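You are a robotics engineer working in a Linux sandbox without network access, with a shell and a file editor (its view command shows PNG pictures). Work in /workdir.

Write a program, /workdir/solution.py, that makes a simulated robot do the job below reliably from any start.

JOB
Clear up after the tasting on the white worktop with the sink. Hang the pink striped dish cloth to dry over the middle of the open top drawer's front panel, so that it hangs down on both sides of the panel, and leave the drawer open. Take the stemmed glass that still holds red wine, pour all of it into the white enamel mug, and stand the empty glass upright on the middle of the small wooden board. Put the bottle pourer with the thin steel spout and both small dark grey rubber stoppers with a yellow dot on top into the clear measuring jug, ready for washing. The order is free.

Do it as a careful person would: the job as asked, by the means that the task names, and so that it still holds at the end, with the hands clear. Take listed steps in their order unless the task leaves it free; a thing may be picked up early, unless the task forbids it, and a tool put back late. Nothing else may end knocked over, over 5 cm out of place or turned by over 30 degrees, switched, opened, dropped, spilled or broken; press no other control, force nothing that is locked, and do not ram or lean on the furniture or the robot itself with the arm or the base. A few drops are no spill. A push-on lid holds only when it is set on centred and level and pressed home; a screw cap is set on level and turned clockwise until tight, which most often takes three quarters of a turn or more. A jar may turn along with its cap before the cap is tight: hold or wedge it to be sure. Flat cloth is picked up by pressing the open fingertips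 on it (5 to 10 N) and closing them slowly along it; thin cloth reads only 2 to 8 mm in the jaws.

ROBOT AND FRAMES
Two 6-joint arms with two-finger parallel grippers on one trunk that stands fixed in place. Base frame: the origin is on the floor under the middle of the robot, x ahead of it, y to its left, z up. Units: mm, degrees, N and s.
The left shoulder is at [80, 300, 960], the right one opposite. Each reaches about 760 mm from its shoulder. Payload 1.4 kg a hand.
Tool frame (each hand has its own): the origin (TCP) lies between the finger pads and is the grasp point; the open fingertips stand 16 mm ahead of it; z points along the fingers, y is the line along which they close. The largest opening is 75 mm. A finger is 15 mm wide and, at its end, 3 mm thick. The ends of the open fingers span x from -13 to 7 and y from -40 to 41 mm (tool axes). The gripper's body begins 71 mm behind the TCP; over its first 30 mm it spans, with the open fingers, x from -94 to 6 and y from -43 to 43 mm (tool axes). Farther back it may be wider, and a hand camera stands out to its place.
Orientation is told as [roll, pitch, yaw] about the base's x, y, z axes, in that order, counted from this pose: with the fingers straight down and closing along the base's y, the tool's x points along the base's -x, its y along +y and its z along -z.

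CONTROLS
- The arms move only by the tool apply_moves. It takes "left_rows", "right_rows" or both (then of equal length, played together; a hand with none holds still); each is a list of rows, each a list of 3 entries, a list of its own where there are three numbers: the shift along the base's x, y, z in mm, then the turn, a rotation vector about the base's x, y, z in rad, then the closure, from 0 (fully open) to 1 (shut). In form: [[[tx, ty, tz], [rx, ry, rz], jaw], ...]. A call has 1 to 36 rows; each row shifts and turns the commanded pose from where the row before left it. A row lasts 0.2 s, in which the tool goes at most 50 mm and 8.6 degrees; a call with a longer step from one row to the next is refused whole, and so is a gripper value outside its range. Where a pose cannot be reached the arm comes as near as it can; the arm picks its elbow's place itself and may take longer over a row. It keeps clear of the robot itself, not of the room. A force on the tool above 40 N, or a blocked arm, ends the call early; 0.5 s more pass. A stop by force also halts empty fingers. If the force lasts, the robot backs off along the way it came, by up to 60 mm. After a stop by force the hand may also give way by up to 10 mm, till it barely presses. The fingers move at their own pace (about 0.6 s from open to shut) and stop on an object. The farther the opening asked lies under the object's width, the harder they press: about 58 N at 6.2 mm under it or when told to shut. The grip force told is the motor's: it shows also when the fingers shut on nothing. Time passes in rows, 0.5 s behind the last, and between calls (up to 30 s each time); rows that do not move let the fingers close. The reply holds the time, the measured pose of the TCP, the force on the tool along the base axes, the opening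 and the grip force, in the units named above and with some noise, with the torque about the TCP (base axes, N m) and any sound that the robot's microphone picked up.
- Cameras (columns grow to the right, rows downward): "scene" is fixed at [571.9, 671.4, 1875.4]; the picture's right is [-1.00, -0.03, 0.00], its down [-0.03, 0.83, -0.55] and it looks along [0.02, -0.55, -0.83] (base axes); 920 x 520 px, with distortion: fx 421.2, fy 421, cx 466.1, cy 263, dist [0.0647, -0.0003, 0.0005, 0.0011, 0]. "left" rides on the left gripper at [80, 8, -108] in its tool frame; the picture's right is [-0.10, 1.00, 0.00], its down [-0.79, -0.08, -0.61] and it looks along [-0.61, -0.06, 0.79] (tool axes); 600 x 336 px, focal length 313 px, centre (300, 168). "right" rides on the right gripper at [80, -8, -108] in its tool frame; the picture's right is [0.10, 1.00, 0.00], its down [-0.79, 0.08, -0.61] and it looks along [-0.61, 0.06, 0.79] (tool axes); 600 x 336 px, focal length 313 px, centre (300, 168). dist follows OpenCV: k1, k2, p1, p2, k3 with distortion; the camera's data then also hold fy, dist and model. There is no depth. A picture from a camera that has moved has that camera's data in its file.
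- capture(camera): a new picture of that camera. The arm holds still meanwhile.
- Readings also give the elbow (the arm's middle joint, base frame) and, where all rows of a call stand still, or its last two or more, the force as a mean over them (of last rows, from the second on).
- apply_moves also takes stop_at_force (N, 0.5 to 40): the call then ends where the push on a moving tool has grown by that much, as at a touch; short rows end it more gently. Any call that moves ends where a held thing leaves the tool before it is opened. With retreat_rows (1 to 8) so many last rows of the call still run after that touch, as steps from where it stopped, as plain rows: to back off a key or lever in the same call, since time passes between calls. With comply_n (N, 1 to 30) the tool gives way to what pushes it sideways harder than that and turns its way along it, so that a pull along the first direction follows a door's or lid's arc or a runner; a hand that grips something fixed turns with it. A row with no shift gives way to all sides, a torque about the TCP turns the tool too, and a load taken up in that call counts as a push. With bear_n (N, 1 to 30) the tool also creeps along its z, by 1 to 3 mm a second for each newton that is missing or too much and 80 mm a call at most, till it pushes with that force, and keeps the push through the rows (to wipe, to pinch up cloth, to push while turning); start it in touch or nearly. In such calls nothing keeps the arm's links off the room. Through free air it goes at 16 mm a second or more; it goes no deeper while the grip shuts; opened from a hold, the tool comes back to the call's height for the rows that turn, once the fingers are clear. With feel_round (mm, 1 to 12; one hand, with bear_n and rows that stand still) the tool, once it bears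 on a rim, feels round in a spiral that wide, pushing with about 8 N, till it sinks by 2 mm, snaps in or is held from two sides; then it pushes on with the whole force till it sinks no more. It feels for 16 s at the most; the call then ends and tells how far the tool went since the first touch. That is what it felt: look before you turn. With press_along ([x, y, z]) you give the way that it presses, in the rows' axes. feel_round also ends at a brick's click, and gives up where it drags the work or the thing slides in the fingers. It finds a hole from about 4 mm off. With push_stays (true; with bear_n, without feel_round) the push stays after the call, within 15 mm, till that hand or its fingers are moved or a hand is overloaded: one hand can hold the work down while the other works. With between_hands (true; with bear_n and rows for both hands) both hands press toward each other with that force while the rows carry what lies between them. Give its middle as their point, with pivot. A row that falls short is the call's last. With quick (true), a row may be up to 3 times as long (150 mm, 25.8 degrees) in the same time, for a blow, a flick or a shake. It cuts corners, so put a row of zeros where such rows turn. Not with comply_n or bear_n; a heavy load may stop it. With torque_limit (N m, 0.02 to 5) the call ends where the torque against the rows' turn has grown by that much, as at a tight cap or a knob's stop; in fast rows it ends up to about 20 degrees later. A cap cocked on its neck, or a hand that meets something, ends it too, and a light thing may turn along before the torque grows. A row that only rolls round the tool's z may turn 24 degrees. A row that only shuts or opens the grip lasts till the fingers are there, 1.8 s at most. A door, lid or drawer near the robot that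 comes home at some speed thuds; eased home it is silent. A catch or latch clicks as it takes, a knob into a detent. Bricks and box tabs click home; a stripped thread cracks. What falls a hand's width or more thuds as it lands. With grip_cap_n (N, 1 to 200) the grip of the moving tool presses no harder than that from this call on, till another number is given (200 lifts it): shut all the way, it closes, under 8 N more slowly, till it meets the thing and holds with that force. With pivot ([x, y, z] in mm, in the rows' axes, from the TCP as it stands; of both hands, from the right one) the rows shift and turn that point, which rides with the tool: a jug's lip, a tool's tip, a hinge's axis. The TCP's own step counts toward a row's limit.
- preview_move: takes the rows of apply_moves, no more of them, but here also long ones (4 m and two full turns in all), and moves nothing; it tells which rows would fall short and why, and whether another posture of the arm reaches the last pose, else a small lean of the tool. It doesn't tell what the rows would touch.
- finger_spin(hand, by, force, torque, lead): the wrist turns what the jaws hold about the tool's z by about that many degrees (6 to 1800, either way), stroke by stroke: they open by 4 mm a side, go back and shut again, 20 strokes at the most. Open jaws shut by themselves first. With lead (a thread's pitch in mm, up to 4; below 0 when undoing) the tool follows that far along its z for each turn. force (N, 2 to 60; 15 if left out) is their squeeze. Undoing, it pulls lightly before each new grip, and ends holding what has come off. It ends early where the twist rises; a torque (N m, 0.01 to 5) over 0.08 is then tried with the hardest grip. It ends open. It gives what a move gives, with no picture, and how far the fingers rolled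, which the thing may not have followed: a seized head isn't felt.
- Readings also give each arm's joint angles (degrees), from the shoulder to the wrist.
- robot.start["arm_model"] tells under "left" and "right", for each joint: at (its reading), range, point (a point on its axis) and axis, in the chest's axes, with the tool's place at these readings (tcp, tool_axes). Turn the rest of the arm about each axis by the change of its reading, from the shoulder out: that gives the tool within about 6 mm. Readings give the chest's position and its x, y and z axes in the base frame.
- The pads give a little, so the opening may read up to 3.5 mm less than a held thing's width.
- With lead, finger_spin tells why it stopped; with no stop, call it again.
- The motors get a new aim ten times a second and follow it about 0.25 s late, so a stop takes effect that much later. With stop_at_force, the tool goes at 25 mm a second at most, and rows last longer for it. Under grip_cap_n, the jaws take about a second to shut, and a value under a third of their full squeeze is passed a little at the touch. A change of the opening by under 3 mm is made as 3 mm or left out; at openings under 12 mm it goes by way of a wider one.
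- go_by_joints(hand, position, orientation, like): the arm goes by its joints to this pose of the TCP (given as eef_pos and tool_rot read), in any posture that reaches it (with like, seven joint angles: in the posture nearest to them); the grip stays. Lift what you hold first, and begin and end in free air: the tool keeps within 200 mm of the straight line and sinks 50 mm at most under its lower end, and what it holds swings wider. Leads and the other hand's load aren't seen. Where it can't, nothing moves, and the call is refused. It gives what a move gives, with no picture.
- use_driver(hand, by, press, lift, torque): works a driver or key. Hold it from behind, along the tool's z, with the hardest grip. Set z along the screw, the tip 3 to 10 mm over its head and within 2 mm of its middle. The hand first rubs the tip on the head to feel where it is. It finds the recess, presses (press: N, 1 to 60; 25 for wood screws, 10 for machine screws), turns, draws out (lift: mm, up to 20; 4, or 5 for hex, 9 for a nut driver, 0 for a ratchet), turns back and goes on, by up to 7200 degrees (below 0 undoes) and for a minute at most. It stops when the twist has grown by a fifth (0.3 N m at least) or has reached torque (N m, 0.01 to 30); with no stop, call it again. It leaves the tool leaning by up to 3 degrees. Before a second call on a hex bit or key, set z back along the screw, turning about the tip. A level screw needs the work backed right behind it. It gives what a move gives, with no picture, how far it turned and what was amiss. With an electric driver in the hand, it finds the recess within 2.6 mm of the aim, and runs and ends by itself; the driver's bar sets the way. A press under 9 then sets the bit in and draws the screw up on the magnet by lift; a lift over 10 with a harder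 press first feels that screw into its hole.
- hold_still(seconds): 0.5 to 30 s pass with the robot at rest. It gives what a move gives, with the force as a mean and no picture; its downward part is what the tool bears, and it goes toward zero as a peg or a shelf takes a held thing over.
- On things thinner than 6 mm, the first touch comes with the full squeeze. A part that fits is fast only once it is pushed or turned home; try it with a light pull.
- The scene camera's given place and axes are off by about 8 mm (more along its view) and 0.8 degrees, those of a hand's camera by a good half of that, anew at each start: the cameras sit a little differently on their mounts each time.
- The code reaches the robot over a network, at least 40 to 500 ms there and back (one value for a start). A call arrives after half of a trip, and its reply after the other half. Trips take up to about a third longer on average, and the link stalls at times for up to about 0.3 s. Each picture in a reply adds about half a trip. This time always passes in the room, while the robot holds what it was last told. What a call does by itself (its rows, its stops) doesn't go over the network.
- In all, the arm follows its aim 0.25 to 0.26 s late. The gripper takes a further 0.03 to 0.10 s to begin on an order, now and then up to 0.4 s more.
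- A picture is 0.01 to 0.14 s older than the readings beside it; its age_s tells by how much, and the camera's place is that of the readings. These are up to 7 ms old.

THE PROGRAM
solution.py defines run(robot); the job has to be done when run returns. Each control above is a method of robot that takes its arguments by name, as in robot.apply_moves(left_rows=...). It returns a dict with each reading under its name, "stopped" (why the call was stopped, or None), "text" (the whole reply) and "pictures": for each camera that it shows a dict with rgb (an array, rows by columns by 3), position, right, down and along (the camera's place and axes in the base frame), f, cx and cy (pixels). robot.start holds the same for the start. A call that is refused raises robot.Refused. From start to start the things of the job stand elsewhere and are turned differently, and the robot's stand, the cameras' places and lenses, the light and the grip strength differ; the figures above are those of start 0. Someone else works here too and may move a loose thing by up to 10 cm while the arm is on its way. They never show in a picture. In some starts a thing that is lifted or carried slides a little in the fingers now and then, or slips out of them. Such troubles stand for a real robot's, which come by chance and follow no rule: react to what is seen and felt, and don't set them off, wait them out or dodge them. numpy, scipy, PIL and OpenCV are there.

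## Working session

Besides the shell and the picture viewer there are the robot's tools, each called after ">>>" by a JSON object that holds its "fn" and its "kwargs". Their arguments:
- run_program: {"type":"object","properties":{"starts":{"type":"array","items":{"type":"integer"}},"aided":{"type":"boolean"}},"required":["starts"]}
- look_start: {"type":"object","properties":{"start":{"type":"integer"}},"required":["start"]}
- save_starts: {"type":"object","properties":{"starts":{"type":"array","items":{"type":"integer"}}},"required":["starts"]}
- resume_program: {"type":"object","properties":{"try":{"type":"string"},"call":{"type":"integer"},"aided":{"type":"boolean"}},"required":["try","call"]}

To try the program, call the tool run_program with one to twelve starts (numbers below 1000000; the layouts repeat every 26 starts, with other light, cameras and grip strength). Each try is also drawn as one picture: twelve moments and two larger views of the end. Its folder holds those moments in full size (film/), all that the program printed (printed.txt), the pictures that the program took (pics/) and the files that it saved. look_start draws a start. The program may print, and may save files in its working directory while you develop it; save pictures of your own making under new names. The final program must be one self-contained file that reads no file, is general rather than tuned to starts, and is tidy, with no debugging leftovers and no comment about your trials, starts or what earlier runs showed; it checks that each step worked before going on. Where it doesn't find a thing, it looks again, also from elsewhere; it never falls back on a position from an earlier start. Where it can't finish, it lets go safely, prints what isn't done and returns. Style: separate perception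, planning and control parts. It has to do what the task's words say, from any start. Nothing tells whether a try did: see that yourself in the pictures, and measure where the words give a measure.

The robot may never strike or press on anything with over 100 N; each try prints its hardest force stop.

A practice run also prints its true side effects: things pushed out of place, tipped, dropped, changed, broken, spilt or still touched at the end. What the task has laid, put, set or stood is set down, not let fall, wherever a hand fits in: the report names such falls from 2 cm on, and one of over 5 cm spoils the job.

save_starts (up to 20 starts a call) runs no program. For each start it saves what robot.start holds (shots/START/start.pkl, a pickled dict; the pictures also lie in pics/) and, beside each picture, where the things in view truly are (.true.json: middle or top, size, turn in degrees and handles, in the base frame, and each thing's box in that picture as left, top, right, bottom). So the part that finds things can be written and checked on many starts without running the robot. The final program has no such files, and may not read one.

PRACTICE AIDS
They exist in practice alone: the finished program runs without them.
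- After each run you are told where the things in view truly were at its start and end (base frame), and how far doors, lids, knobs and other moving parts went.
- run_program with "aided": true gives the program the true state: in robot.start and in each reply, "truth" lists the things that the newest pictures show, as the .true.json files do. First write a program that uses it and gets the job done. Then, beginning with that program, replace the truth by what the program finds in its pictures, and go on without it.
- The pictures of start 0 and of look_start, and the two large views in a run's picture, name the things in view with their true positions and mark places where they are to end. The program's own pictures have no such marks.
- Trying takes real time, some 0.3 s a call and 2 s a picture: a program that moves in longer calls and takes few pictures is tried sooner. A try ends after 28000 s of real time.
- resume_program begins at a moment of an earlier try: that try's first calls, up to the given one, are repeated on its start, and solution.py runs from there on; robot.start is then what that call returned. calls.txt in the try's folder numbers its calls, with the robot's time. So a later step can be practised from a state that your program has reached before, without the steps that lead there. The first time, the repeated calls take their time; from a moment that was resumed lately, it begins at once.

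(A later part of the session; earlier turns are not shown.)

```bash
cd /workdir && cat src/f_job.py
```

```text
# ======================================================================================
# The job
# ======================================================================================

def look_poses(*places):
    return [Pose(place[:3], tool_rotation(*place[3:])) for place in places]


LEFT_LOOKS = look_poses((400, 300, 1090, 0, 28), (440, 440, 1070, 8, 36), (470, 350, 1030, 22, 34),
                        (490, 280, 990, 0, 40), (480, 200, 1060, -8, 40), (450, 80, 1050, -14, 38),
                        (470, 230, 1010, -10, 66))
LEFT_SECOND_LOOKS = look_poses((450, 130, 1080, 15, 40), (450, 370, 1090, -18, 40), (440, 520, 1060, -5, 40),
                               (430, 420, 1080, 28, 38))
RIGHT_LOOKS = look_poses((360, -260, 1000, 0, 12), (350, -200, 1090, 8, 26), (490, -220, 1040, 8, 34),
                         (420, -80, 1080, 30, 34), (500, -150, 1060, 42, 42))
RIGHT_SECOND_LOOKS = look_poses((440, -330, 1070, 0, 34), (370, -150, 1010, -8, 14),
                                (450, -120, 1070, -5, 36))
SHORT_LOOKS = LEFT_LOOKS[1:5]
WATCHING_LOOKS = look_poses((490, -160, 1060, 42, 42), (420, -90, 1080, 30, 34), (540, -240, 1050, 50, 44))
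RESTING_POSES = {"left": LEFT_LOOKS[0], "right": Pose((380, -300, 1080), tool_rotation(0, 26))}
SMALL_PARTS = (STOPPER, STOPPER, POURER)
ALL_THINGS = Counter(shape.name for shape in (JUG, MUG, BOARD, GLASS) + SMALL_PARTS)
RELEASE_OPENING = 41.0
WINE_WEIGHT = 0.7
ATTEMPTS = 6

Grip = namedtuple("Grip", "opening narrowest widest force weight")
GRIPS = {"glass": Grip(FULL_OPENING, 54.0, 68.0, 30.0, 1.3),
         "stopper": Grip(52.0, 15.0, 38.0, 25.0, 0.2),
         "pourer": Grip(52.0, 4.0, 38.0, 25.0, 0.2)}


class Job:
    """Runs the steps, keeps track of where the things are, and checks what each step did."""

    def __init__(self, robot):
        self.robot = robot
        self.left, self.right = Hand(robot, "left"), Hand(robot, "right")
        self.room = None
        self.taken_from, self.in_jug = None, Counter()
        self.was_tilted, self.poured = False, False

    # ---- looking round ----

    def look_from(self, hand, poses):
        views = []
        for pose in poses:
            if views or self.room is None:
                hand.move(pose, speed=40.0, swing=8.0)
            else:
                hand.travel(pose, self.room)
            views.append(hand.look())
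        return views

    def get_bearings(self):
        """Calibrate both arms on the room and the things, and find the furniture."""
        for hand in (self.left, self.right):
            hand.move(Pose(hand.arm.home_pose.position + [-12.0, 0.0, 115.0], tool_rotation(0, 12)))
        left_views = self.look_from(self.left, LEFT_LOOKS)
        self.left.move(LEFT_LOOKS[0])
        right_views = self.look_from(self.right, RIGHT_LOOKS)
        landmarks = None
        for hand, views, slack in ((self.left, left_views, 10.0), (self.right, right_views, 1.5)):
            fingertips = calibrate_arm(hand.arm, views)
            if landmarks is None:
                landmarks = find_things(views, find_worktop_edge(views), (GLASS, MUG, BOARD) + SMALL_PARTS)
            fit_arm(hand.arm, views, fingertips, 0.4, sight_things(views, landmarks), slack)
            landmarks = [refine(thing, views) for thing in landmarks] if hand is self.left else landmarks
        front_x = find_worktop_edge(left_views)
        self.room = Room(front_x, None, landmarks + find_things(left_views, front_x, (JUG,)))
        panel = find_panel(right_views, front_x)
        if not panel.is_seen:
            panel = find_panel(right_views + self.look_from(self.right, RIGHT_SECOND_LOOKS), front_x)
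        self.room.panel = panel.foot if panel.is_seen else None

    def survey(self, poses):
        """Find the things on the worktop anew, looking from further places if one is missing."""
        room, views = self.room, []
        shapes = [JUG, MUG, BOARD] + [GLASS] * (not self.poured) + list(SMALL_PARTS)
        kept = [thing for thing in room.things if thing.shape is EMPTY_GLASS]
        for looks in (poses, LEFT_SECOND_LOOKS):
            views += self.look_from(self.left, looks)
            room.things = kept + find_things(views, room.front_x, shapes)
            for name in filter(FALLEN.get, self.take_stock().elements()):
                part = find_fallen(name, views, room.front_x, room.things)
                room.things += [part] * bool(part.is_seen)
            if not self.take_stock():
                break
        return views

    def take_stock(self):
        """The things that are missing; a part that is seen outside no longer counts as in the jug."""
        known = filter(None, self.room.things + [self.left.held])
        unseen = ALL_THINGS - Counter(thing.shape.name for thing in known)
        self.in_jug &= unseen
        return unseen - self.in_jug

    def thing(self, name):
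        found = [thing for thing in self.room.things if thing.shape.name == name]
        if not found:
            raise StepFailed(f"the {name} was not found")
        return found[0]

    def update(self, old, new):
        self.room.things = [thing for thing in self.room.things + [new] if thing not in (old, None)]

    def confirm(self, thing):
        """The shift from where a thing was found to where the left hand sees it from close by."""
        seen = sight(self.left.look(), thing, 12.0)
        shift = seen.foot - thing.foot
        if not seen.is_seen or np.linalg.norm(shift) > 11.0:
            raise StepFailed(f"the {thing.shape.name} is no longer where it was found")
        return shift

    def stayed(self, thing):
        """Whether the right hand's camera shows a thing in its place; if not, it is found anew."""
        views = [self.right.look(self.left)]
        if is_in_place(thing, views[0]):
            return True
        for pose in WATCHING_LOOKS[::-1]:
            self.right.move(pose)
            views.append(self.right.look(self.left))
        found = find_things(views, self.room.front_x, [thing.shape])
        if not found:
            raise StepFailed(f"the {thing.shape.name} is no longer in sight")
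        if ground_distance(found[0].foot, thing.foot) < 10.0:
            return True
        self.update(thing, found[0])
        return False

    # ---- the cloth ----

    def cloth_hangs(self):
        views = self.look_from(self.right, RIGHT_LOOKS[:1])
        drop, aside = hanging_cloth(views[0], self.room.panel)
        return 60.0 < drop < 215.0 and abs(aside) < 50.0 and Cloth(views, self.room.front_x).share < 0.02

    def hang_cloth(self):
        hand, room = self.right, self.room
        if room.panel is None:
            raise StepFailed("the drawer was not found")
        views = self.look_from(hand, RIGHT_LOOKS[3:0:-1])
        cloth = Cloth(views, room.front_x)
        if cloth.share < 0.6:
            cloth = Cloth(views + self.look_from(hand, RIGHT_SECOND_LOOKS), room.front_x)
        if cloth.share < 0.05:
            raise StepFailed("the cloth was not found on the worktop")
        pinch, way = plan_hang(hand.arm, cloth, room.front_x, room.panel)
        hand.opening = 45.0
        hand.travel(pinch.shifted([-15.0, 0.0, 45.0]), room)
        if not cloth.is_still_there(hand.look()):
            raise StepFailed("the cloth is no longer where it was found")
        hand.move(pinch.shifted(18.0 * UP), speed=10.0, tolerance=3.5)
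        hand.move(pinch.shifted(-3.0 * UP), speed=5.0)
        hand.press(6.5)
        width = hand.set_opening(0.0, rows=12)
        hand.press(0.0)
        hand.move(pinch.shifted([-8.0, 0.0, 22.0]), speed=8.0, load=0.4)
        if min(width, hand.width) < 0.8:
            raise StepFailed("the fingers shut on nothing")
        hand.move(*way, speed=10.0)
        hand.let_go(60.0, rows=3)
        hand.move(hand.goal.shifted([-18.0, 0.0, 35.0]), RIGHT_LOOKS[0], speed=15.0)
        hand.opening = FULL_OPENING
        if not self.cloth_hangs():
            raise StepFailed("the cloth does not hang over the middle of the panel")

    # ---- gripping ----

    def take(self, thing, before, at, lifted):
        """Pick a thing up with the left hand, by the poses before, at and after the grip."""
        hand, grip = self.left, GRIPS[thing.shape.name]
        hand.opening = grip.opening
        hand.travel(before, self.room, tolerance=3.5)
        shift = self.confirm(thing)
        if thing.shape.height > 100.0:
            hand.move(before.toward(at, 0.45).shifted(shift), speed=10.0, tolerance=3.0)
            shift = self.confirm(thing)
        hand.move(at.shifted(shift), speed=8.0, tolerance=3.5)
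        if not grip.narrowest < hand.set_opening(0.0, grip_cap_n=grip.force) < grip.widest:
            hand.set_opening(grip.opening)
            hand.move(before.shifted(shift), speed=8.0)
            raise StepFailed(f"the fingers did not close on the {thing.shape.name}")
        hand.hold(Thing(thing.shape, thing.pose.shifted(shift)).seen_from(hand.pose))
        self.taken_from = thing.foot + shift
        self.update(thing, None)
        hand.move(lifted.shifted(shift), speed=8.0, load=grip.weight + WINE_WEIGHT * (thing.shape is GLASS))

    def plan_put_down(self, place):
        hand = self.left
        opening = GRIPS[hand.held.shape.name].opening
        return plan_set_down(hand.arm, self.room, hand.held, hand.width, opening, place)

    def put_down(self, down, back):
        """Lower what the left hand holds until it stands, let go and draw back."""
        hand = self.left
        hand.move(down.shifted(-2.0 * UP), speed=4.0)
        hand.press(0.6)
        if hand.miss[2] > 8.0:
            hand.move(hand.goal.shifted((hand.miss[2] - 4.0) * UP), speed=4.0)
        thing = hand.held.carried_by(down)
        self.update(None, thing)
        hand.let_go(GRIPS[thing.shape.name].opening, rows=4)
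        hand.move(back.shifted(max(0.0, hand.pose.position[2] - back.position[2]) * UP), speed=10.0)
        return thing

    def put_back(self):
        """Stand what the left hand holds where it was taken from."""
        hand = self.left
        over, down, back = self.plan_put_down(self.taken_from)
        if ground_distance(hand.goal.position, over.position) > 25.0:
            hand.travel(over, self.room, level=True, speed=12.0, swing=4.0)
        self.put_down(down, back)

    def deal_with_slip(self):
        """Put down a thing that has slid far in the fingers, so that it can be taken anew."""
        hand = self.left
        hand.wait(1.0)
        if hand.width < 3.0:
            lost = hand.held.carried_by(hand.pose)
            self.update(None, standing(lost.shape, lost.foot))
            hand.let_go(GRIPS[lost.shape.name].opening)
        else:
            hand.hold(slid_down(hand.held, hand.width))
            self.put_back()

    # ---- the glass ----

    def examine_glass(self):
        """See how the glass sits in the fingers, and whether it holds wine."""
        hand = self.left
        view = hand.look()
        seen = sight_in_hand(view, Thing(EMPTY_GLASS, hand.held.pose), hand.pose)
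        wine = colour_in([view], "black", seen.carried_by(hand.pose), (70.0, 74.0, 78.0), 10.0)
        self.poured = self.was_tilted and wine < 0.08
        hand.held = Thing(EMPTY_GLASS if self.poured else GLASS, seen.pose)

    def pour(self):
        hand, empty_weight = self.left, GRIPS["glass"].weight
        for _ in range(ATTEMPTS):
            mug, held = self.thing("mug"), hand.held
            poses = plan_pour(hand.arm, self.room, held, hand.width, mug)
            hand.travel(poses[0], self.room, level=True, speed=12.0, swing=4.0, tolerance=4.0)
            self.examine_glass()
            if self.stayed(mug) and np.linalg.norm(hand.held.top - held.top) < 6.0:
                break
        else:
            raise StepFailed("the glass does not come to rest over the mug")
        way_back = poses[:1]
        try:
            for pose in poses[1:3]:
                hand.move(pose, speed=8.0, swing=3.0, tolerance=5.0)
                way_back.insert(0, pose)
            for pose in poses[3:]:
                hand.move(pose, speed=8.0, swing=2.0, load=max(empty_weight, hand.load - 0.12), tolerance=7.0)
                hand.wait(0.8)
                way_back.insert(0, pose)
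            hand.wait(3.0)
            self.was_tilted = True
        finally:
            hand.move(*way_back, speed=12.0, swing=4.0)

    def set_glass_on_board(self):
        hand = self.left
        for _ in range(ATTEMPTS):
            board, held = self.thing("board"), hand.held
            over, down, back = self.plan_put_down(board.top)
            hand.travel(over, self.room, level=True, speed=15.0, swing=4.0, tolerance=3.0)
            self.examine_glass()
            if not self.poured:
                raise StepFailed("there is still wine in the glass")
            if self.stayed(board) and np.linalg.norm(hand.held.foot - held.foot) < 5.0:
                break
        else:
            raise StepFailed("the glass does not come to rest over the board")
        glass = self.put_down(down, back)
        seen = search_round(standing(EMPTY_GLASS, glass.foot, board.top[2]),
                            [hand.look(self.right), self.right.look(hand)], 45.0, 1.5)
        if not seen.is_seen:
            raise StepFailed("the glass is not seen standing on the board")
        self.update(glass, seen)
        if ground_distance(seen.foot, board.foot) > ground_distance(glass.foot, board.foot) + 15.0:
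            raise StepFailed("the glass does not stand on the middle of the board")

    def empty_glass(self):
        hand = self.left
        self.right.travel(WATCHING_LOOKS[0], self.room)
        if hand.held is None:
            glass = self.thing("glass")
            self.take(glass, *plan_glass_grip(hand.arm, self.room, glass, self.thing("board")))
            self.examine_glass()
        if not self.poured:
            self.pour()
        self.set_glass_on_board()

    # ---- the small parts ----

    def take_a_part(self):
        """Pick up the first small part, from the right, that is free or is hemmed in only by its like."""
        parts = [thing for thing in self.room.things if thing.shape.name in FALLEN]
        parts.sort(key=lambda part: part.foot[1])
        trouble = StepFailed("a small part was not found")
        for room, part in product((self.room, self.room.without(*parts)), parts):
            try:
                poses = plan_pick(self.left.arm, room, part, GRIPS[part.shape.name].opening)
            except StepFailed as blocked:
                trouble = blocked
            else:
                return self.take(part, *poses)
        raise trouble

    def drop_in_jug(self):
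        hand, jug = self.left, self.thing("jug")
        hand.travel(plan_look_at_jug(hand.arm, jug), self.room, speed=20.0)
        if not is_in_place(jug, hand.look()):
            raise StepFailed("the jug is no longer where it was found")
        over, inside = plan_release_in_jug(hand.arm, self.room, jug, hand.held, hand.width, RELEASE_OPENING)
        hand.travel(over, self.room, speed=20.0, tolerance=4.0)
        hand.move(over.toward(inside, 0.6), speed=8.0, tolerance=4.0)
        hand.move(inside, speed=5.0)
        self.in_jug[hand.held.shape.name] += 1
        hand.let_go(RELEASE_OPENING, rows=2)
        hand.wait(0.5)
        hand.move(over, speed=8.0, tolerance=6.0)

    def collect_parts(self):
        hand = self.left
        for _ in range(2 * len(SMALL_PARTS)):
            if hand.held is None:
                hand.opening = FULL_OPENING
                views = self.survey(SHORT_LOOKS)
                jug = self.thing("jug")
                if self.in_jug and colour_in(views, "dim", jug, (10.0, 18.0, 26.0), 36.0) < 0.2:
                    self.in_jug.clear()
                    raise StepFailed("the jug is empty")
                if sum(self.in_jug.values()) == len(SMALL_PARTS):
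                    return
                self.take_a_part()
            self.drop_in_jug()
        raise StepFailed("the parts do not stay in the jug")

    # ---- the whole ----

    def recover(self, hand):
        """After a step went wrong: see to what the hand holds, and find where the things are now."""
        if hand.has_slipped:
            self.deal_with_slip()
        if hand.held is None:
            hand.let_go(max(hand.opening, RELEASE_OPENING))
        if hand is self.left and (hand.held is None or hand.held.shape.name != GLASS.name):
            self.survey(LEFT_LOOKS[:6])

    def attempt(self, step, hand=None):
        """Do a step, beginning it again where it goes wrong; returns whether it is done."""
        for count in range(ATTEMPTS):
            try:
                if count and hand:
                    self.recover(hand)
                step()
                return True
            except (StepFailed, self.robot.Refused) as trouble:
                print(f"Trouble: {trouble}.")
        return False

    def withdraw(self, hand):
        """Put back whatever the hand still holds, and take it clear of the worktop."""
        if hand.held is not None:
            self.put_back()
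        hand.let_go(max(hand.opening, RELEASE_OPENING))
        hand.travel(RESTING_POSES[hand.side], self.room)

    def run(self):
        """Do the job; returns what is not done."""
        steps = {"hanging the cloth over the drawer's panel": (self.hang_cloth, self.right),
                 "emptying the glass and standing it on the board": (self.empty_glass, self.left),
                 "putting the pourer and the stoppers into the jug": (self.collect_parts, self.left)}
        if not self.attempt(self.get_bearings):
            return list(steps)
        undone = []
        for what, (step, hand) in steps.items():
            if not self.attempt(step, hand):
                undone.append(what)
                self.attempt(partial(self.withdraw, hand), hand)
        for hand in (self.left, self.right):
            self.attempt(partial(self.withdraw, hand), hand)
        return undone


def run(robot):
    undone = Job(robot).run()
    print("Not done: " + "; ".join(undone) + "." if undone else "The job is done.")
```

```bash
cd /workdir && cat src/a_things.py src/c_find.py
```

```text
# ======================================================================================
# What the things look like
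# ======================================================================================

def ring(height, radius, count=6):
    return np.array([height * UP + radius * heading(yaw) for yaw in np.arange(count) * 360.0 / count])


class Shape:
    """A round thing, given by its profile of (height, radius) from the foot up.

    rings are circular edges as (height, radius, arc), where arc is the part that shows: "near",
    "far" or "all". marks are (colour, height, radius) of patches of colour round the axis.
    least_match is the match with the pictures from which it counts as seen.
    bulges are further profiles that a hand has to keep clear of; grip is the height to take it at.
    """

    MARGIN = 60
    ARCS = {"near": np.linspace(-70, 70, 9), "far": np.linspace(110, 250, 9), "all": np.arange(7.5, 360, 15)}

    def __init__(self, name, profile, least_match, rings=(), marks=(), hollow=False, bulges=(),
                 flanks=None, grip=0.0):
        self.name, self.least_match, self.marks, self.grip = name, least_match, marks, grip * UP
        self.profile = np.array(profile, float)
        self.height, self.radius = self.profile.max(0)
        self.extent = np.hypot(self.height / 2, self.radius)
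        self.rings = np.array([(z, r, np.radians(a)) for z, r, arc in rings for a in self.ARCS[arc]])
        self.flanks = self._flanks(*(flanks or (0.0, self.height)))
        self._distance = self._distance_table(hollow, bulges)

    def _flanks(self, lowest, highest):
        """(height, radius, slope) at even steps along the steep parts of the profile."""
        flanks = []
        for (z0, r0), (z1, r1) in zip(self.profile, self.profile[1:]):
            if z1 - z0 > 0.6 * abs(r1 - r0):
                count = int((z1 - z0) / (highest - lowest) * 20) + 1
                flanks += [(z0 + share * (z1 - z0), r0 + share * (r1 - r0), (r1 - r0) / (z1 - z0))
                           for share in (np.arange(count) + 0.5) / count]
        return np.array([flank for flank in flanks if lowest <= flank[0] <= highest])

    def _distance_table(self, hollow, bulges):
        free = np.ones((int(self.height) + 2 * self.MARGIN, int(self.radius) + 2 * self.MARGIN), np.uint8)
        wall = [(0, 0), *self.profile] + ([] if hollow else [(self.height, 0)])
        lines = [np.round(np.array(line)[:, ::-1] + [0, self.MARGIN]).astype(np.int32)
                 for line in (wall, *bulges)]
        cv2.polylines(free, lines, False, 0)
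        if not hollow:
            cv2.fillPoly(free, lines[:1], 0)
        return cv2.distanceTransform(free, cv2.DIST_L2, cv2.DIST_MASK_PRECISE)

    def distance(self, points):
        """Distance of points, given in the thing's frame, from its surface."""
        rows, columns = self._distance.shape
        row = np.clip(points[..., 2] + self.MARGIN + 0.5, 0, rows - 1).astype(int)
        column = np.minimum(np.hypot(points[..., 0], points[..., 1]) + 0.5, columns - 1).astype(int)
        return self._distance[row, column]

    def surface(self):
        """Points on its surface, in its own frame."""
        return np.vstack([ring(height, radius, 24) for height, radius in self.profile])

    def outline(self, eyes):
        """For each eye, in the thing's frame: points on the edges it sees, and their directions."""
        away, facing = np.hypot(eyes[:, :1], eyes[:, 1:2]), np.arctan2(eyes[:, 1:2], eyes[:, :1])
        z, radius, slope = np.tile(self.flanks, (2, 1)).T
        graze = np.arccos(np.clip((radius + slope * (eyes[:, 2:] - z)) / away, -1.0, 1.0))
        angle = facing + graze * np.repeat([-1.0, 1.0], len(self.flanks))
        cos, sin, one = np.cos(angle), np.sin(angle), np.ones_like(angle)
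        points = [np.stack([radius * cos, radius * sin, z * one], -1)]
        directions = [np.stack([slope * cos, slope * sin, one], -1)]
        z, radius, angle = self.rings.T
        cos, sin = np.cos(facing + angle), np.sin(facing + angle)
        points.append(np.stack([radius * cos, radius * sin, z + 0 * cos], -1))
        directions.append(np.stack([-sin, cos, 0 * cos], -1))
        return np.hstack(points), np.hstack(directions)

    def patches(self):
        """Colours with the points, in its own frame, that show them."""
        return [(colour, ring(z, radius)) for colour, z, radius in self.marks]


class Board(Shape):
    """The small wooden board: a flat box, which a hand treats as a disc."""

    HALF = np.array([80.0, 50.0])

    def __init__(self):
        super().__init__("board", [(0, 90), (10, 90)], 0.2)

    def outline(self, eyes):
        points, directions = [], []
        for axis, side in product((0, 1), (-1, 1)):
            along, out = np.eye(3)[1 - axis], side * np.eye(3)[axis]
            edge = self.HALF[axis] * out + np.outer(np.linspace(-0.9, 0.9, 9) * self.HALF[1 - axis], along)
            far_side = eyes @ out < self.HALF[axis]
            points.append(edge + (far_side * self.height)[:, None, None] * UP)
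            directions.append(np.broadcast_to(along, points[-1].shape))
        return np.hstack(points), np.hstack(directions)

    def patches(self):
        return [("wood", np.array([(x, y, self.height) for x in (-70, -25, 25, 70) for y in (-40, 0, 40)]))]


class Fallen:
    """A small round thing that lies tipped over toward its x; its foot is under its body."""

    MARGIN = Shape.MARGIN

    def __init__(self, shape, tilt, body, rings):
        self.name, self.least_match = shape.name, 0.23
        self.upright = Shape(shape.name, shape.profile, 0.0, [(z, radius, "all") for z, radius in rings])
        rotation = turn([0, tilt, 0])
        lowest = (shape.surface() @ rotation[2]).min()
        self.frame = Pose([-body * rotation[0, 2], 0.0, -lowest], rotation)
        self.grip = self.frame.to_world(body * UP)
        self.height, self.radius = self.surface()[:, 2].max(), shape.radius
        self.extent = np.linalg.norm(self.surface() - self.height / 2 * UP, axis=1).max()

    def distance(self, points):
        return self.upright.distance(self.frame.to_local(points))

    def surface(self):
        return self.frame.to_world(self.upright.surface())

    def outline(self, eyes):
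        """As for a Shape; edges that it hides itself, or that run toward the eye, are put out of sight."""
        eyes = self.frame.to_local(eyes)
        points, directions = self.upright.outline(eyes)
        toward = unit(eyes[:, None] - points)
        hidden = np.abs((toward * unit(directions)).sum(-1)) > 0.85
        for step in (6.0, 12.0, 18.0, 24.0, 30.0):
            ahead = points + step * toward
            radius = np.interp(ahead[..., 2], *self.upright.profile.T, left=0.0, right=0.0)
            hidden |= np.hypot(ahead[..., 0], ahead[..., 1]) < radius - 1.0
        return self.frame.to_world(points) + 1e5 * hidden[..., None] * UP, directions @ self.frame.rotation.T

    def patches(self):
        return [("dim", self.grip + ring(0.0, 7.0))]


class Fixture:
    """Furniture, given by straight edges as (first end, last end, number of points on it)."""

    def __init__(self, name, edges):
        self.name, self.least_match, self.height = name, 0.15, 0.0
        self.points = np.vstack([np.linspace(a, b, count) for a, b, count in edges])
        self.directions = np.vstack([[unit(np.subtract(b, a))] * count for a, b, count in edges])

    def outline(self, eyes):
        return (np.broadcast_to(part, (len(eyes), *part.shape)) for part in (self.points, self.directions))

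    def patches(self):
        return []


GLASS_PROFILE = [(0, 33.5), (2, 33.5), (8, 4.5), (57, 4.5), (68, 22), (83, 28.5), (100, 32), (125, 30),
                 (152, 23.5)]
GLASS_RINGS = [(1, 33.5, "all"), (152, 23.5, "all")]
GLASS = Shape("glass", GLASS_PROFILE, 0.06, GLASS_RINGS, marks=[("wine", 69, 8)], grip=98)
EMPTY_GLASS = Shape("glass", GLASS_PROFILE, 0.07, GLASS_RINGS, grip=98)
MUG = Shape(
    "mug", [(0, 41), (5, 42), (80, 43)], 0.07,
    rings=[(1, 41, "near"), (79, 42, "all")], marks=[("white", 40, 25), ("line", 79, 42)])
STOPPER = Shape(
    "stopper", [(0, 10.5), (18, 10.5), (18, 17), (29, 17), (34, 5)], 0.12,
    rings=[(0, 10.5, "near"), (29, 17, "far")], marks=[("dark", 18, 8), ("yellow", 33, 1.5)], grip=25)
POURER = Shape(
    "pourer", [(2, 10), (25, 10), (25, 16), (30, 16), (33, 5), (73, 3)], 0.12,
    rings=[(2, 10, "near"), (25, 16, "near"), (30, 16, "far")], marks=[("light", 31, 9), ("black", 8, 5)],
    bulges=[[(33, 5), (73, 11)]], flanks=(0, 42), grip=29)
JUG = Shape(
    "jug", [(1, 49), (146, 60)], 0.12, rings=[(1, 49, "all"), (146, 60, "all")], hollow=True,
    bulges=[[(120, 57), (146, 72), (146, 57)]])
BOARD = Board()
LUMPS = {name: Shape(name, [(3, 9), (9, 14), (16, 16), (23, 14), (29, 9)], 0.12,
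                     rings=[(7, 13, "near"), (25, 13, "far")], marks=[("dim", 16, 7)], grip=17)
         for name in ("stopper", "pourer")}
FALLEN = {"stopper": [Fallen(STOPPER, tilt, 20, [(0, 10.5), (18, 17), (29, 17)]) for tilt in (71, 180)],
          "pourer": [Fallen(POURER, 76, 22, [(2, 10), (25, 16), (30, 16)])]}

CLOTH_LENGTH = 300.0
PANEL_TOP_Z, PANEL_WIDTH, PANEL_THICKNESS, PANEL_HEIGHT = 878.0, 594.0, 19.0, 135.0
PANEL = Fixture("drawer", [
    ((-9.5, -280, 0), (-9.5, 280, 0), 14), ((9.5, -280, 0), (9.5, 280, 0), 14),
    ((-9.5, -280, -PANEL_HEIGHT), (-9.5, 280, -PANEL_HEIGHT), 10),
    ((-9.5, -297, -10), (-9.5, -297, -125), 10), ((-9.5, 297, -10), (-9.5, 297, -125), 10),
    ((-43, -95, -67), (-43, 95, -67), 6), ((-43, -95, -79), (-43, 95, -79), 6)])
WORKTOP_EDGE = Fixture("worktop", [((0, -500, z), (0, 600, z), 45) for z in (0, -30)])


class Thing:
    """A shape at a pose: that of its foot in the room, or in the tool's frame while it is held."""

    def __init__(self, shape, pose, match=1.0):
        self.shape, self.pose, self.match = shape, pose, match

    @property
    def foot(self):
        return self.pose.position

    @property
    def top(self):
        return self.pose.to_world(self.shape.height * UP)

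    @property
    def middle(self):
        return self.pose.to_world(self.shape.height / 2 * UP)

    @property
    def grip(self):
        return self.pose.to_world(self.shape.grip)

    @property
    def is_seen(self):
        return self.match >= self.shape.least_match

    def seen_from(self, frame):
        return Thing(self.shape, frame.inverse() @ self.pose)

    def carried_by(self, frame):
        return Thing(self.shape, frame @ self.pose)


def standing(shape, place, z=WORKTOP_Z, match=1.0):
    return Thing(shape, Pose(on_level(place, z), np.eye(3)), match)


# ======================================================================================
# Perception: finding the things
# ======================================================================================

JUG_LEANS = [(x, y, 0) for x in (-1.2, 0, 1.2) for y in (-2.4, -1.2, 0, 1.2)]


def colour_masks(rgb):
    """Where a picture shows each colour of interest, judged against the white of the worktop."""
    smooth = cv2.GaussianBlur(rgb, (0, 0), 0.7).astype(np.float32)
    bright = smooth.max(2)
    pale = (bright - smooth.min(2) < 0.25 * bright) & (bright > 70)
    white = np.percentile(smooth[pale], 80, axis=0) if pale.sum() > 2000 else np.array([210, 200, 190])
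    hue, saturation, value = cv2.split(cv2.cvtColor(smooth / np.float32(white), cv2.COLOR_RGB2HSV))
    red = (hue > 335) | (hue < 16)
    groove = cv2.morphologyEx(cv2.dilate(-value, np.ones((5, 5))), cv2.MORPH_TOPHAT, np.ones((11, 11)))
    return {
        "dark": (value < 0.45) & (saturation * value < 0.08),
        "black": value < 0.22,
        "dim": value < 0.7,
        "light": value > 0.42,
        "line": groove > 0.3,
        "wine": (value < 0.36) & (saturation > 0.35) & red,
        "white": (value > 0.55) & (saturation < 0.16),
        "yellow": (hue > 28) & (hue < 64) & (saturation > 0.38) & (value > 0.35),
        "wood": (hue > 17) & (hue < 42) & (saturation > 0.33) & (value > 0.42),
        "pink": ((hue > 315) | (hue < 2)) & (saturation > 0.12) & (saturation < 0.6) & (value > 0.42),
    }


def edge_fields(rgb):
    """Edge directions as doubled angles, with faint and strong edges weighted nearly alike."""
    levels = cv2.GaussianBlur(np.log(rgb.astype(np.float32) + 25.0), (0, 0), 0.8)
    gx, gy = cv2.Scharr(levels, cv2.CV_32F, 1, 0), cv2.Scharr(levels, cv2.CV_32F, 0, 1)
    energy = (gx * gx + gy * gy).sum(2)
    field = np.dstack([(gy * gy - gx * gx).sum(2), -2 * (gx * gy).sum(2)])
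    floor = 3.0 * np.median(energy) + 1e-4
    sharp = field / (energy + floor)[..., None]
    crisp = field / (cv2.dilate(energy, np.ones((5, 5))) + floor)[..., None]
    field = 0.4 * sharp + 0.6 * crisp
    surround = cv2.GaussianBlur(field, (0, 0), 7.0)
    return {"sharp": cv2.GaussianBlur(field, (0, 0), 0.9) - 0.7 * surround,
            "broad": 1.6 * (cv2.GaussianBlur(field, (0, 0), 2.6) - 0.7 * surround)}


def sample(image, pixels):
    """Values of a float image at pixels of shape (rows, columns, 2)."""
    return cv2.remap(image, pixels.astype(np.float32), None, cv2.INTER_LINEAR)


def evidence(shape, view, rotation, places, field):
    """For each place: summed edge agreement, edge points in sight, and the same per colour."""
    points, directions = shape.outline((view.pose.position - places) @ rotation)
    points = points @ rotation.T + places[:, None]
    pixels = view.project(points)
    dx, dy = np.moveaxis(view.project(points + directions @ rotation.T) - pixels, -1, 0)
    found = sample(view.edges[field], pixels)
    agreement = found[..., 0] * (dx * dx - dy * dy) + found[..., 1] * 2 * dx * dy
    agreement /= dx * dx + dy * dy + 1e-9
    seen = view.shows(pixels)
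    parts = [((agreement * seen).mean(1), seen.mean(1))]
    for colour, spots in shape.patches():
        pixels = view.project(spots @ rotation.T + places[:, None])
        seen = view.shows(pixels)
        parts.append(((sample(view.colours[colour], pixels) * seen).mean(1), seen.mean(1)))
    return np.array(parts)


def match(shape, views, rotation, places, field="sharp"):
    """How well the shape at each place agrees with the pictures, from 0 to about 1."""
    total = sum(evidence(shape, view, rotation, places, field) for view in views)
    means = total[:, 0] / np.maximum(total[:, 1] + 0.04 * len(views), 0.6)
    return means[0] * np.prod(np.minimum(0.3 + means[1:], 1.0), axis=0)


def grid(*axes):
    return np.stack(np.meshgrid(*axes, indexing="ij"), -1).reshape(-1, len(axes))


def refine(thing, views, reach=8.0, turns=((0, 0, 0),)):
    """The best match within reach of the thing's place, trying these turns about its middle too."""
    best = Thing(thing.shape, thing.pose, -1.0)
    for span in (reach, reach / 3):
        steps, middle = np.linspace(-span, span, 9), best.middle
        for rotation in (turn(swing) @ thing.pose.rotation for swing in turns):
            foot = on_level(middle - rotation[:, 2] * thing.shape.height / 2, thing.foot[2])
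            places = foot + grid(steps, steps, [0.0])
            scores = match(thing.shape, views, rotation, places)
            if scores.max() > best.match:
                best = Thing(thing.shape, Pose(places[scores.argmax()], rotation), scores.max())
    return best


def sight(view, thing, reach=8.0):
    """The thing, shifted across the line of sight to where one picture shows it."""
    line = unit(thing.middle - view.pose.position)
    sideways = unit(np.cross(line, view.pose.rotation[:, 1]))
    steps = np.linspace(-reach, reach, 29)
    places = thing.foot + grid(steps, steps) @ [sideways, np.cross(line, sideways)]
    scores = match(thing.shape, [view], thing.pose.rotation, places)
    return Thing(thing.shape, Pose(places[scores.argmax()], thing.pose.rotation), scores.max())


def sight_in_hand(view, held, tool):
    """A held thing in the tool's frame, slid or tilted between the fingers if a picture clearly shows so."""
    slides, tilts = np.arange(-8.0, 33.0), np.arange(-16.0, 17.0, 2.0)
    shifts = grid(slides, [-1.0, 0.0, 1.0], [-2.0, 0.0, 2.0]) @ tool.rotation.T
    poses = [Pose(np.zeros(3), turn([0, tilt, 0])) @ held.pose for tilt in tilts]
    scores = np.array([match(held.shape, [view], (tool @ pose).rotation, (tool @ pose).position + shifts)
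                       for pose in poses]).reshape(len(tilts), len(slides), -1).max(2)
    unmoved = scores[np.abs(tilts) <= 2.0][:, np.abs(slides) <= 2.0].max()
    if scores.max() < max(1.4 * unmoved, held.shape.least_match):
        return held
    tilt, slide = np.unravel_index(scores.argmax(), scores.shape)
    return Thing(held.shape, poses[tilt].shifted([slides[slide], 0.0, 0.0]))


def slid_down(held, width):
    """A held thing in the tool's frame, slid down its axis until it fits between the fingers."""
    if isinstance(held.shape, Fallen):
        return held
    slides = np.arange(held.shape.height)
    radii = np.interp(held.pose.to_local(np.zeros(3))[2] + slides, *held.shape.profile.T, right=0.0)
    slide = slides[np.argmax(2.0 * radii <= width + 1.5)]
    return Thing(held.shape, held.pose.shifted(-slide * held.pose.rotation[:, 2]))


def search_round(thing, views, reach, step, least=0.0):
    """The best match on the thing's level, between least and reach from its place."""
    steps = np.arange(-reach, reach + step / 2, step)
    shifts = grid(steps, steps, [0.0])
    places = thing.foot + shifts[np.linalg.norm(shifts, axis=1) >= least]
    scores = match(thing.shape, views, thing.pose.rotation, places)
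    return Thing(thing.shape, Pose(places[scores.argmax()], thing.pose.rotation), scores.max())


def is_in_place(thing, view):
    """Whether a picture shows the thing where it was found, and nothing more like it nearby."""
    here = refine(thing, [view])
    return here.is_seen and here.match > search_round(thing, [view], 120.0, 3.0, 14.0).match


def share_in_sight(view, thing):
    return evidence(thing.shape, view, thing.pose.rotation, thing.foot[None], "sharp")[0, 1, 0]


def sight_things(views, things):
    """Where each picture shows each thing that it has well in sight, as sightings for fit_arm."""
    pairs = [(view, thing, sight(view, thing)) for view, thing in product(views, things)
             if share_in_sight(view, thing) > 0.7]
    return [(view, thing, thing.middle, view.project(seen.middle))
            for view, thing, seen in pairs if seen.match > 0.18]


def candidates(shape, views, places, rotations=(np.eye(3),), count=4, apart=20.0):
    """The best few matches among these places and rotations, refined, the best first."""
    scores = np.array([match(shape, views, rotation, places, "broad") for rotation in rotations])
    found = []
    for _ in range(count):
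        which, where = np.unravel_index(scores.argmax(), scores.shape)
        found.append(refine(Thing(shape, Pose(places[where], rotations[which])), views))
        scores[:, np.linalg.norm(places - places[where], axis=1) < apart] = -np.inf
    return sorted(found, key=lambda thing: -thing.match)


def colour_share(views, colour, points):
    """For each point, the share of the pictures with it in sight that show the colour there."""
    hits, sights = 0.0, 0.0
    for view in views:
        pixels = view.project(points)
        seen = view.shows(pixels)
        hits = hits + seen * sample(view.colours[colour], pixels)
        sights = sights + seen
    return hits / np.maximum(sights, 1.0)


def worktop_places(front_x, step):
    """Places on the part of the worktop that the left arm serves."""
    return grid(np.arange(front_x, front_x + 330.0, step), np.arange(-170.0, 640.0, step), [WORKTOP_Z])


def with_colour(shape, views, places):
    """Those places where the pictures show the shape's last colour mark, or the likeliest."""
    if not shape.patches():
        return places
    colour, spots = shape.patches()[-1]
    shares = colour_share(views, colour, places[:, None] + spots).mean(1)
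    return places[shares >= 0.25 * shares.max()]


def free_places(shape, views, front_x, taken):
    """Places on the worktop that show the shape's colour and are clear of the things taken."""
    places = with_colour(shape, views, worktop_places(front_x, 3.0 if shape.radius < 20 else 5.0))
    for other in taken:
        apart = np.linalg.norm(places[:, :2] - other.foot[:2], axis=1)
        places = places[(apart > 0.8 * (shape.radius + other.shape.radius)) | (other.shape is BOARD)]
    return places


def find_round(shape, views, front_x, taken=()):
    """The best match for a round thing that stands on the worktop."""
    places = free_places(shape, views, front_x, taken)
    if len(places) == 0:
        return standing(shape, np.zeros(2), match=0.0)
    found = candidates(shape, views, places)[0]
    return refine(found, views, 5.0, JUG_LEANS) if shape is JUG else found


def find_fallen(name, views, front_x, taken):
    """A small part that has tipped over: as it lies if that shows, or else as a lump of its size."""
    lumps = candidates(LUMPS[name], views, free_places(LUMPS[name], views, front_x, taken), count=6)
    steps = np.arange(-9.0, 10.0, 3.0)
    places = np.vstack([lump.foot + grid(steps, steps, [0.0]) for lump in lumps])
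    rotations = [turn(yaw * UP) for yaw in range(0, 360, 20)]
    found = [thing for shape in FALLEN[name] for thing in candidates(shape, views, places, rotations, 3)]
    best = max(found, key=lambda thing: thing.match)
    best = refine(best, views, 4.0, [yaw * UP for yaw in range(-18, 19, 6)])
    loose = [lump for lump in lumps if colour_in(views, "white", lump, (0.0,), 40.0) > 0.45]
    return best if best.is_seen or not loose else loose[0]


def find_board(views, front_x):
    places = worktop_places(front_x, 6.0)
    wood = colour_share(views, "wood", places[:, None] + BOARD.height * UP)[:, 0] > 0.6
    if not wood.any():
        return standing(BOARD, np.zeros(2), match=0.0)
    near = places[np.linalg.norm(places - np.median(places[wood], axis=0), axis=1) < 30.0]
    board = candidates(BOARD, views, near, [turn(yaw * UP) for yaw in range(0, 180, 5)], count=1)[0]
    return refine(board, views, turns=[yaw * UP for yaw in (-3, -2, -1, 0, 1, 2, 3)])


def find_worktop_edge(views):
    places = grid(np.arange(520.0, 680.0, 1.0), [0.0], [WORKTOP_Z])
    return float(places[match(WORKTOP_EDGE, views, np.eye(3), places).argmax(), 0])


def find_panel(views, front_x):
    """The open drawer's front panel; its foot is the middle of its top edge."""
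    places = grid(np.arange(front_x - 220.0, front_x - 30.0, 4.0), np.arange(-420.0, 0.0, 4.0), [PANEL_TOP_Z])
    return candidates(PANEL, views, places)[0]


def find_things(views, front_x, shapes):
    """Those of the shapes that the pictures show standing on the worktop."""
    things = []
    for shape in shapes:
        thing = find_board(views, front_x) if shape is BOARD else find_round(shape, views, front_x, things)
        if thing.is_seen:
            things.append(thing)
    return things


class Cloth:
    """The part of the cloth that lies on the worktop, as the points that it covers."""

    STEP = 4.0

    def __init__(self, views, front_x):
        xs, ys = np.arange(front_x - 22.0, front_x + 440.0, self.STEP), np.arange(-560.0, 160.0, self.STEP)
        self.grid = grid(xs, ys, [WORKTOP_Z + 1.0]).reshape(len(xs), len(ys), 3)
        self.worktop = self.grid[..., 0] > front_x
        cover = cv2.medianBlur(self._pink(views).astype(np.uint8), 3)
        cover = cv2.morphologyEx(cover, cv2.MORPH_CLOSE, np.ones((9, 9)))
        count, labels, sizes, _ = cv2.connectedComponentsWithStats(cover)
        self.mask = labels == (1 + sizes[1:, cv2.CC_STAT_AREA].argmax() if count > 1 else -1)
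        self.points = self.grid[self.mask]
        self.share = len(self.points) * self.STEP ** 2 / CLOTH_LENGTH ** 2

    def _pink(self, views):
        return (colour_share(views, "pink", self.grid) > 0.5) & self.worktop

    def is_still_there(self, view):
        """Whether a near picture shows it where it was found."""
        near = np.linalg.norm(self.grid - view.pose.position, axis=2) < 330.0
        near &= view.shows(view.project(self.grid))
        core = near & (cv2.erode(self.mask.astype(np.uint8), np.ones((7, 7))) > 0)
        outside = cv2.dilate(self.mask.astype(np.uint8), np.ones((7, 7))) == 0
        pink = near & self._pink([view])
        return pink[core].sum() >= 0.5 * core.sum() and pink[outside].sum() < 0.06 * pink.sum()

    def front_edge(self):
        """The middle of its near edge, the heading into it from there, and its length that way."""
        centre, size, angle = cv2.minAreaRect(self.points[:, :2].astype(np.float32))
        quarters = round(angle / 90.0)
        yaw, length = angle - 90.0 * quarters, size[quarters % 2]
        return on_level(centre, WORKTOP_Z) - heading(yaw) * length / 2, yaw, length


def hanging_cloth(view, panel):
    """How far the cloth hangs down the panel's front, and how far its middle is from the panel's."""
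    drops, sides = np.arange(6.0, 260.0, 4.0), np.arange(-300.0, 300.0, 4.0)
    points = panel + grid(-drops, sides, [0.0])[:, ::-1].reshape(len(drops), len(sides), 3)
    points[..., 0] -= np.minimum(12.0 + 0.55 * drops, 55.0)[:, None]
    pink = colour_share([view], "pink", points) > 0.5
    rows, columns = np.nonzero(pink & (pink.sum(1) > 10)[:, None])
    if len(rows) < 100:
        return 0.0, 0.0
    return float(drops[rows.max()]), float(np.mean(np.percentile(sides[columns], (2, 98))))


def colour_in(views, colour, thing, heights, radius):
    """The share of a disc round a thing's axis, at these heights, that shows the colour."""
    steps = np.linspace(-radius, radius, 9)
    points = grid(steps, steps, heights)
    points = thing.pose.to_world(points[np.hypot(points[:, 0], points[:, 1]) <= radius])
    return float(colour_share(views, colour, points[None]).mean())
```

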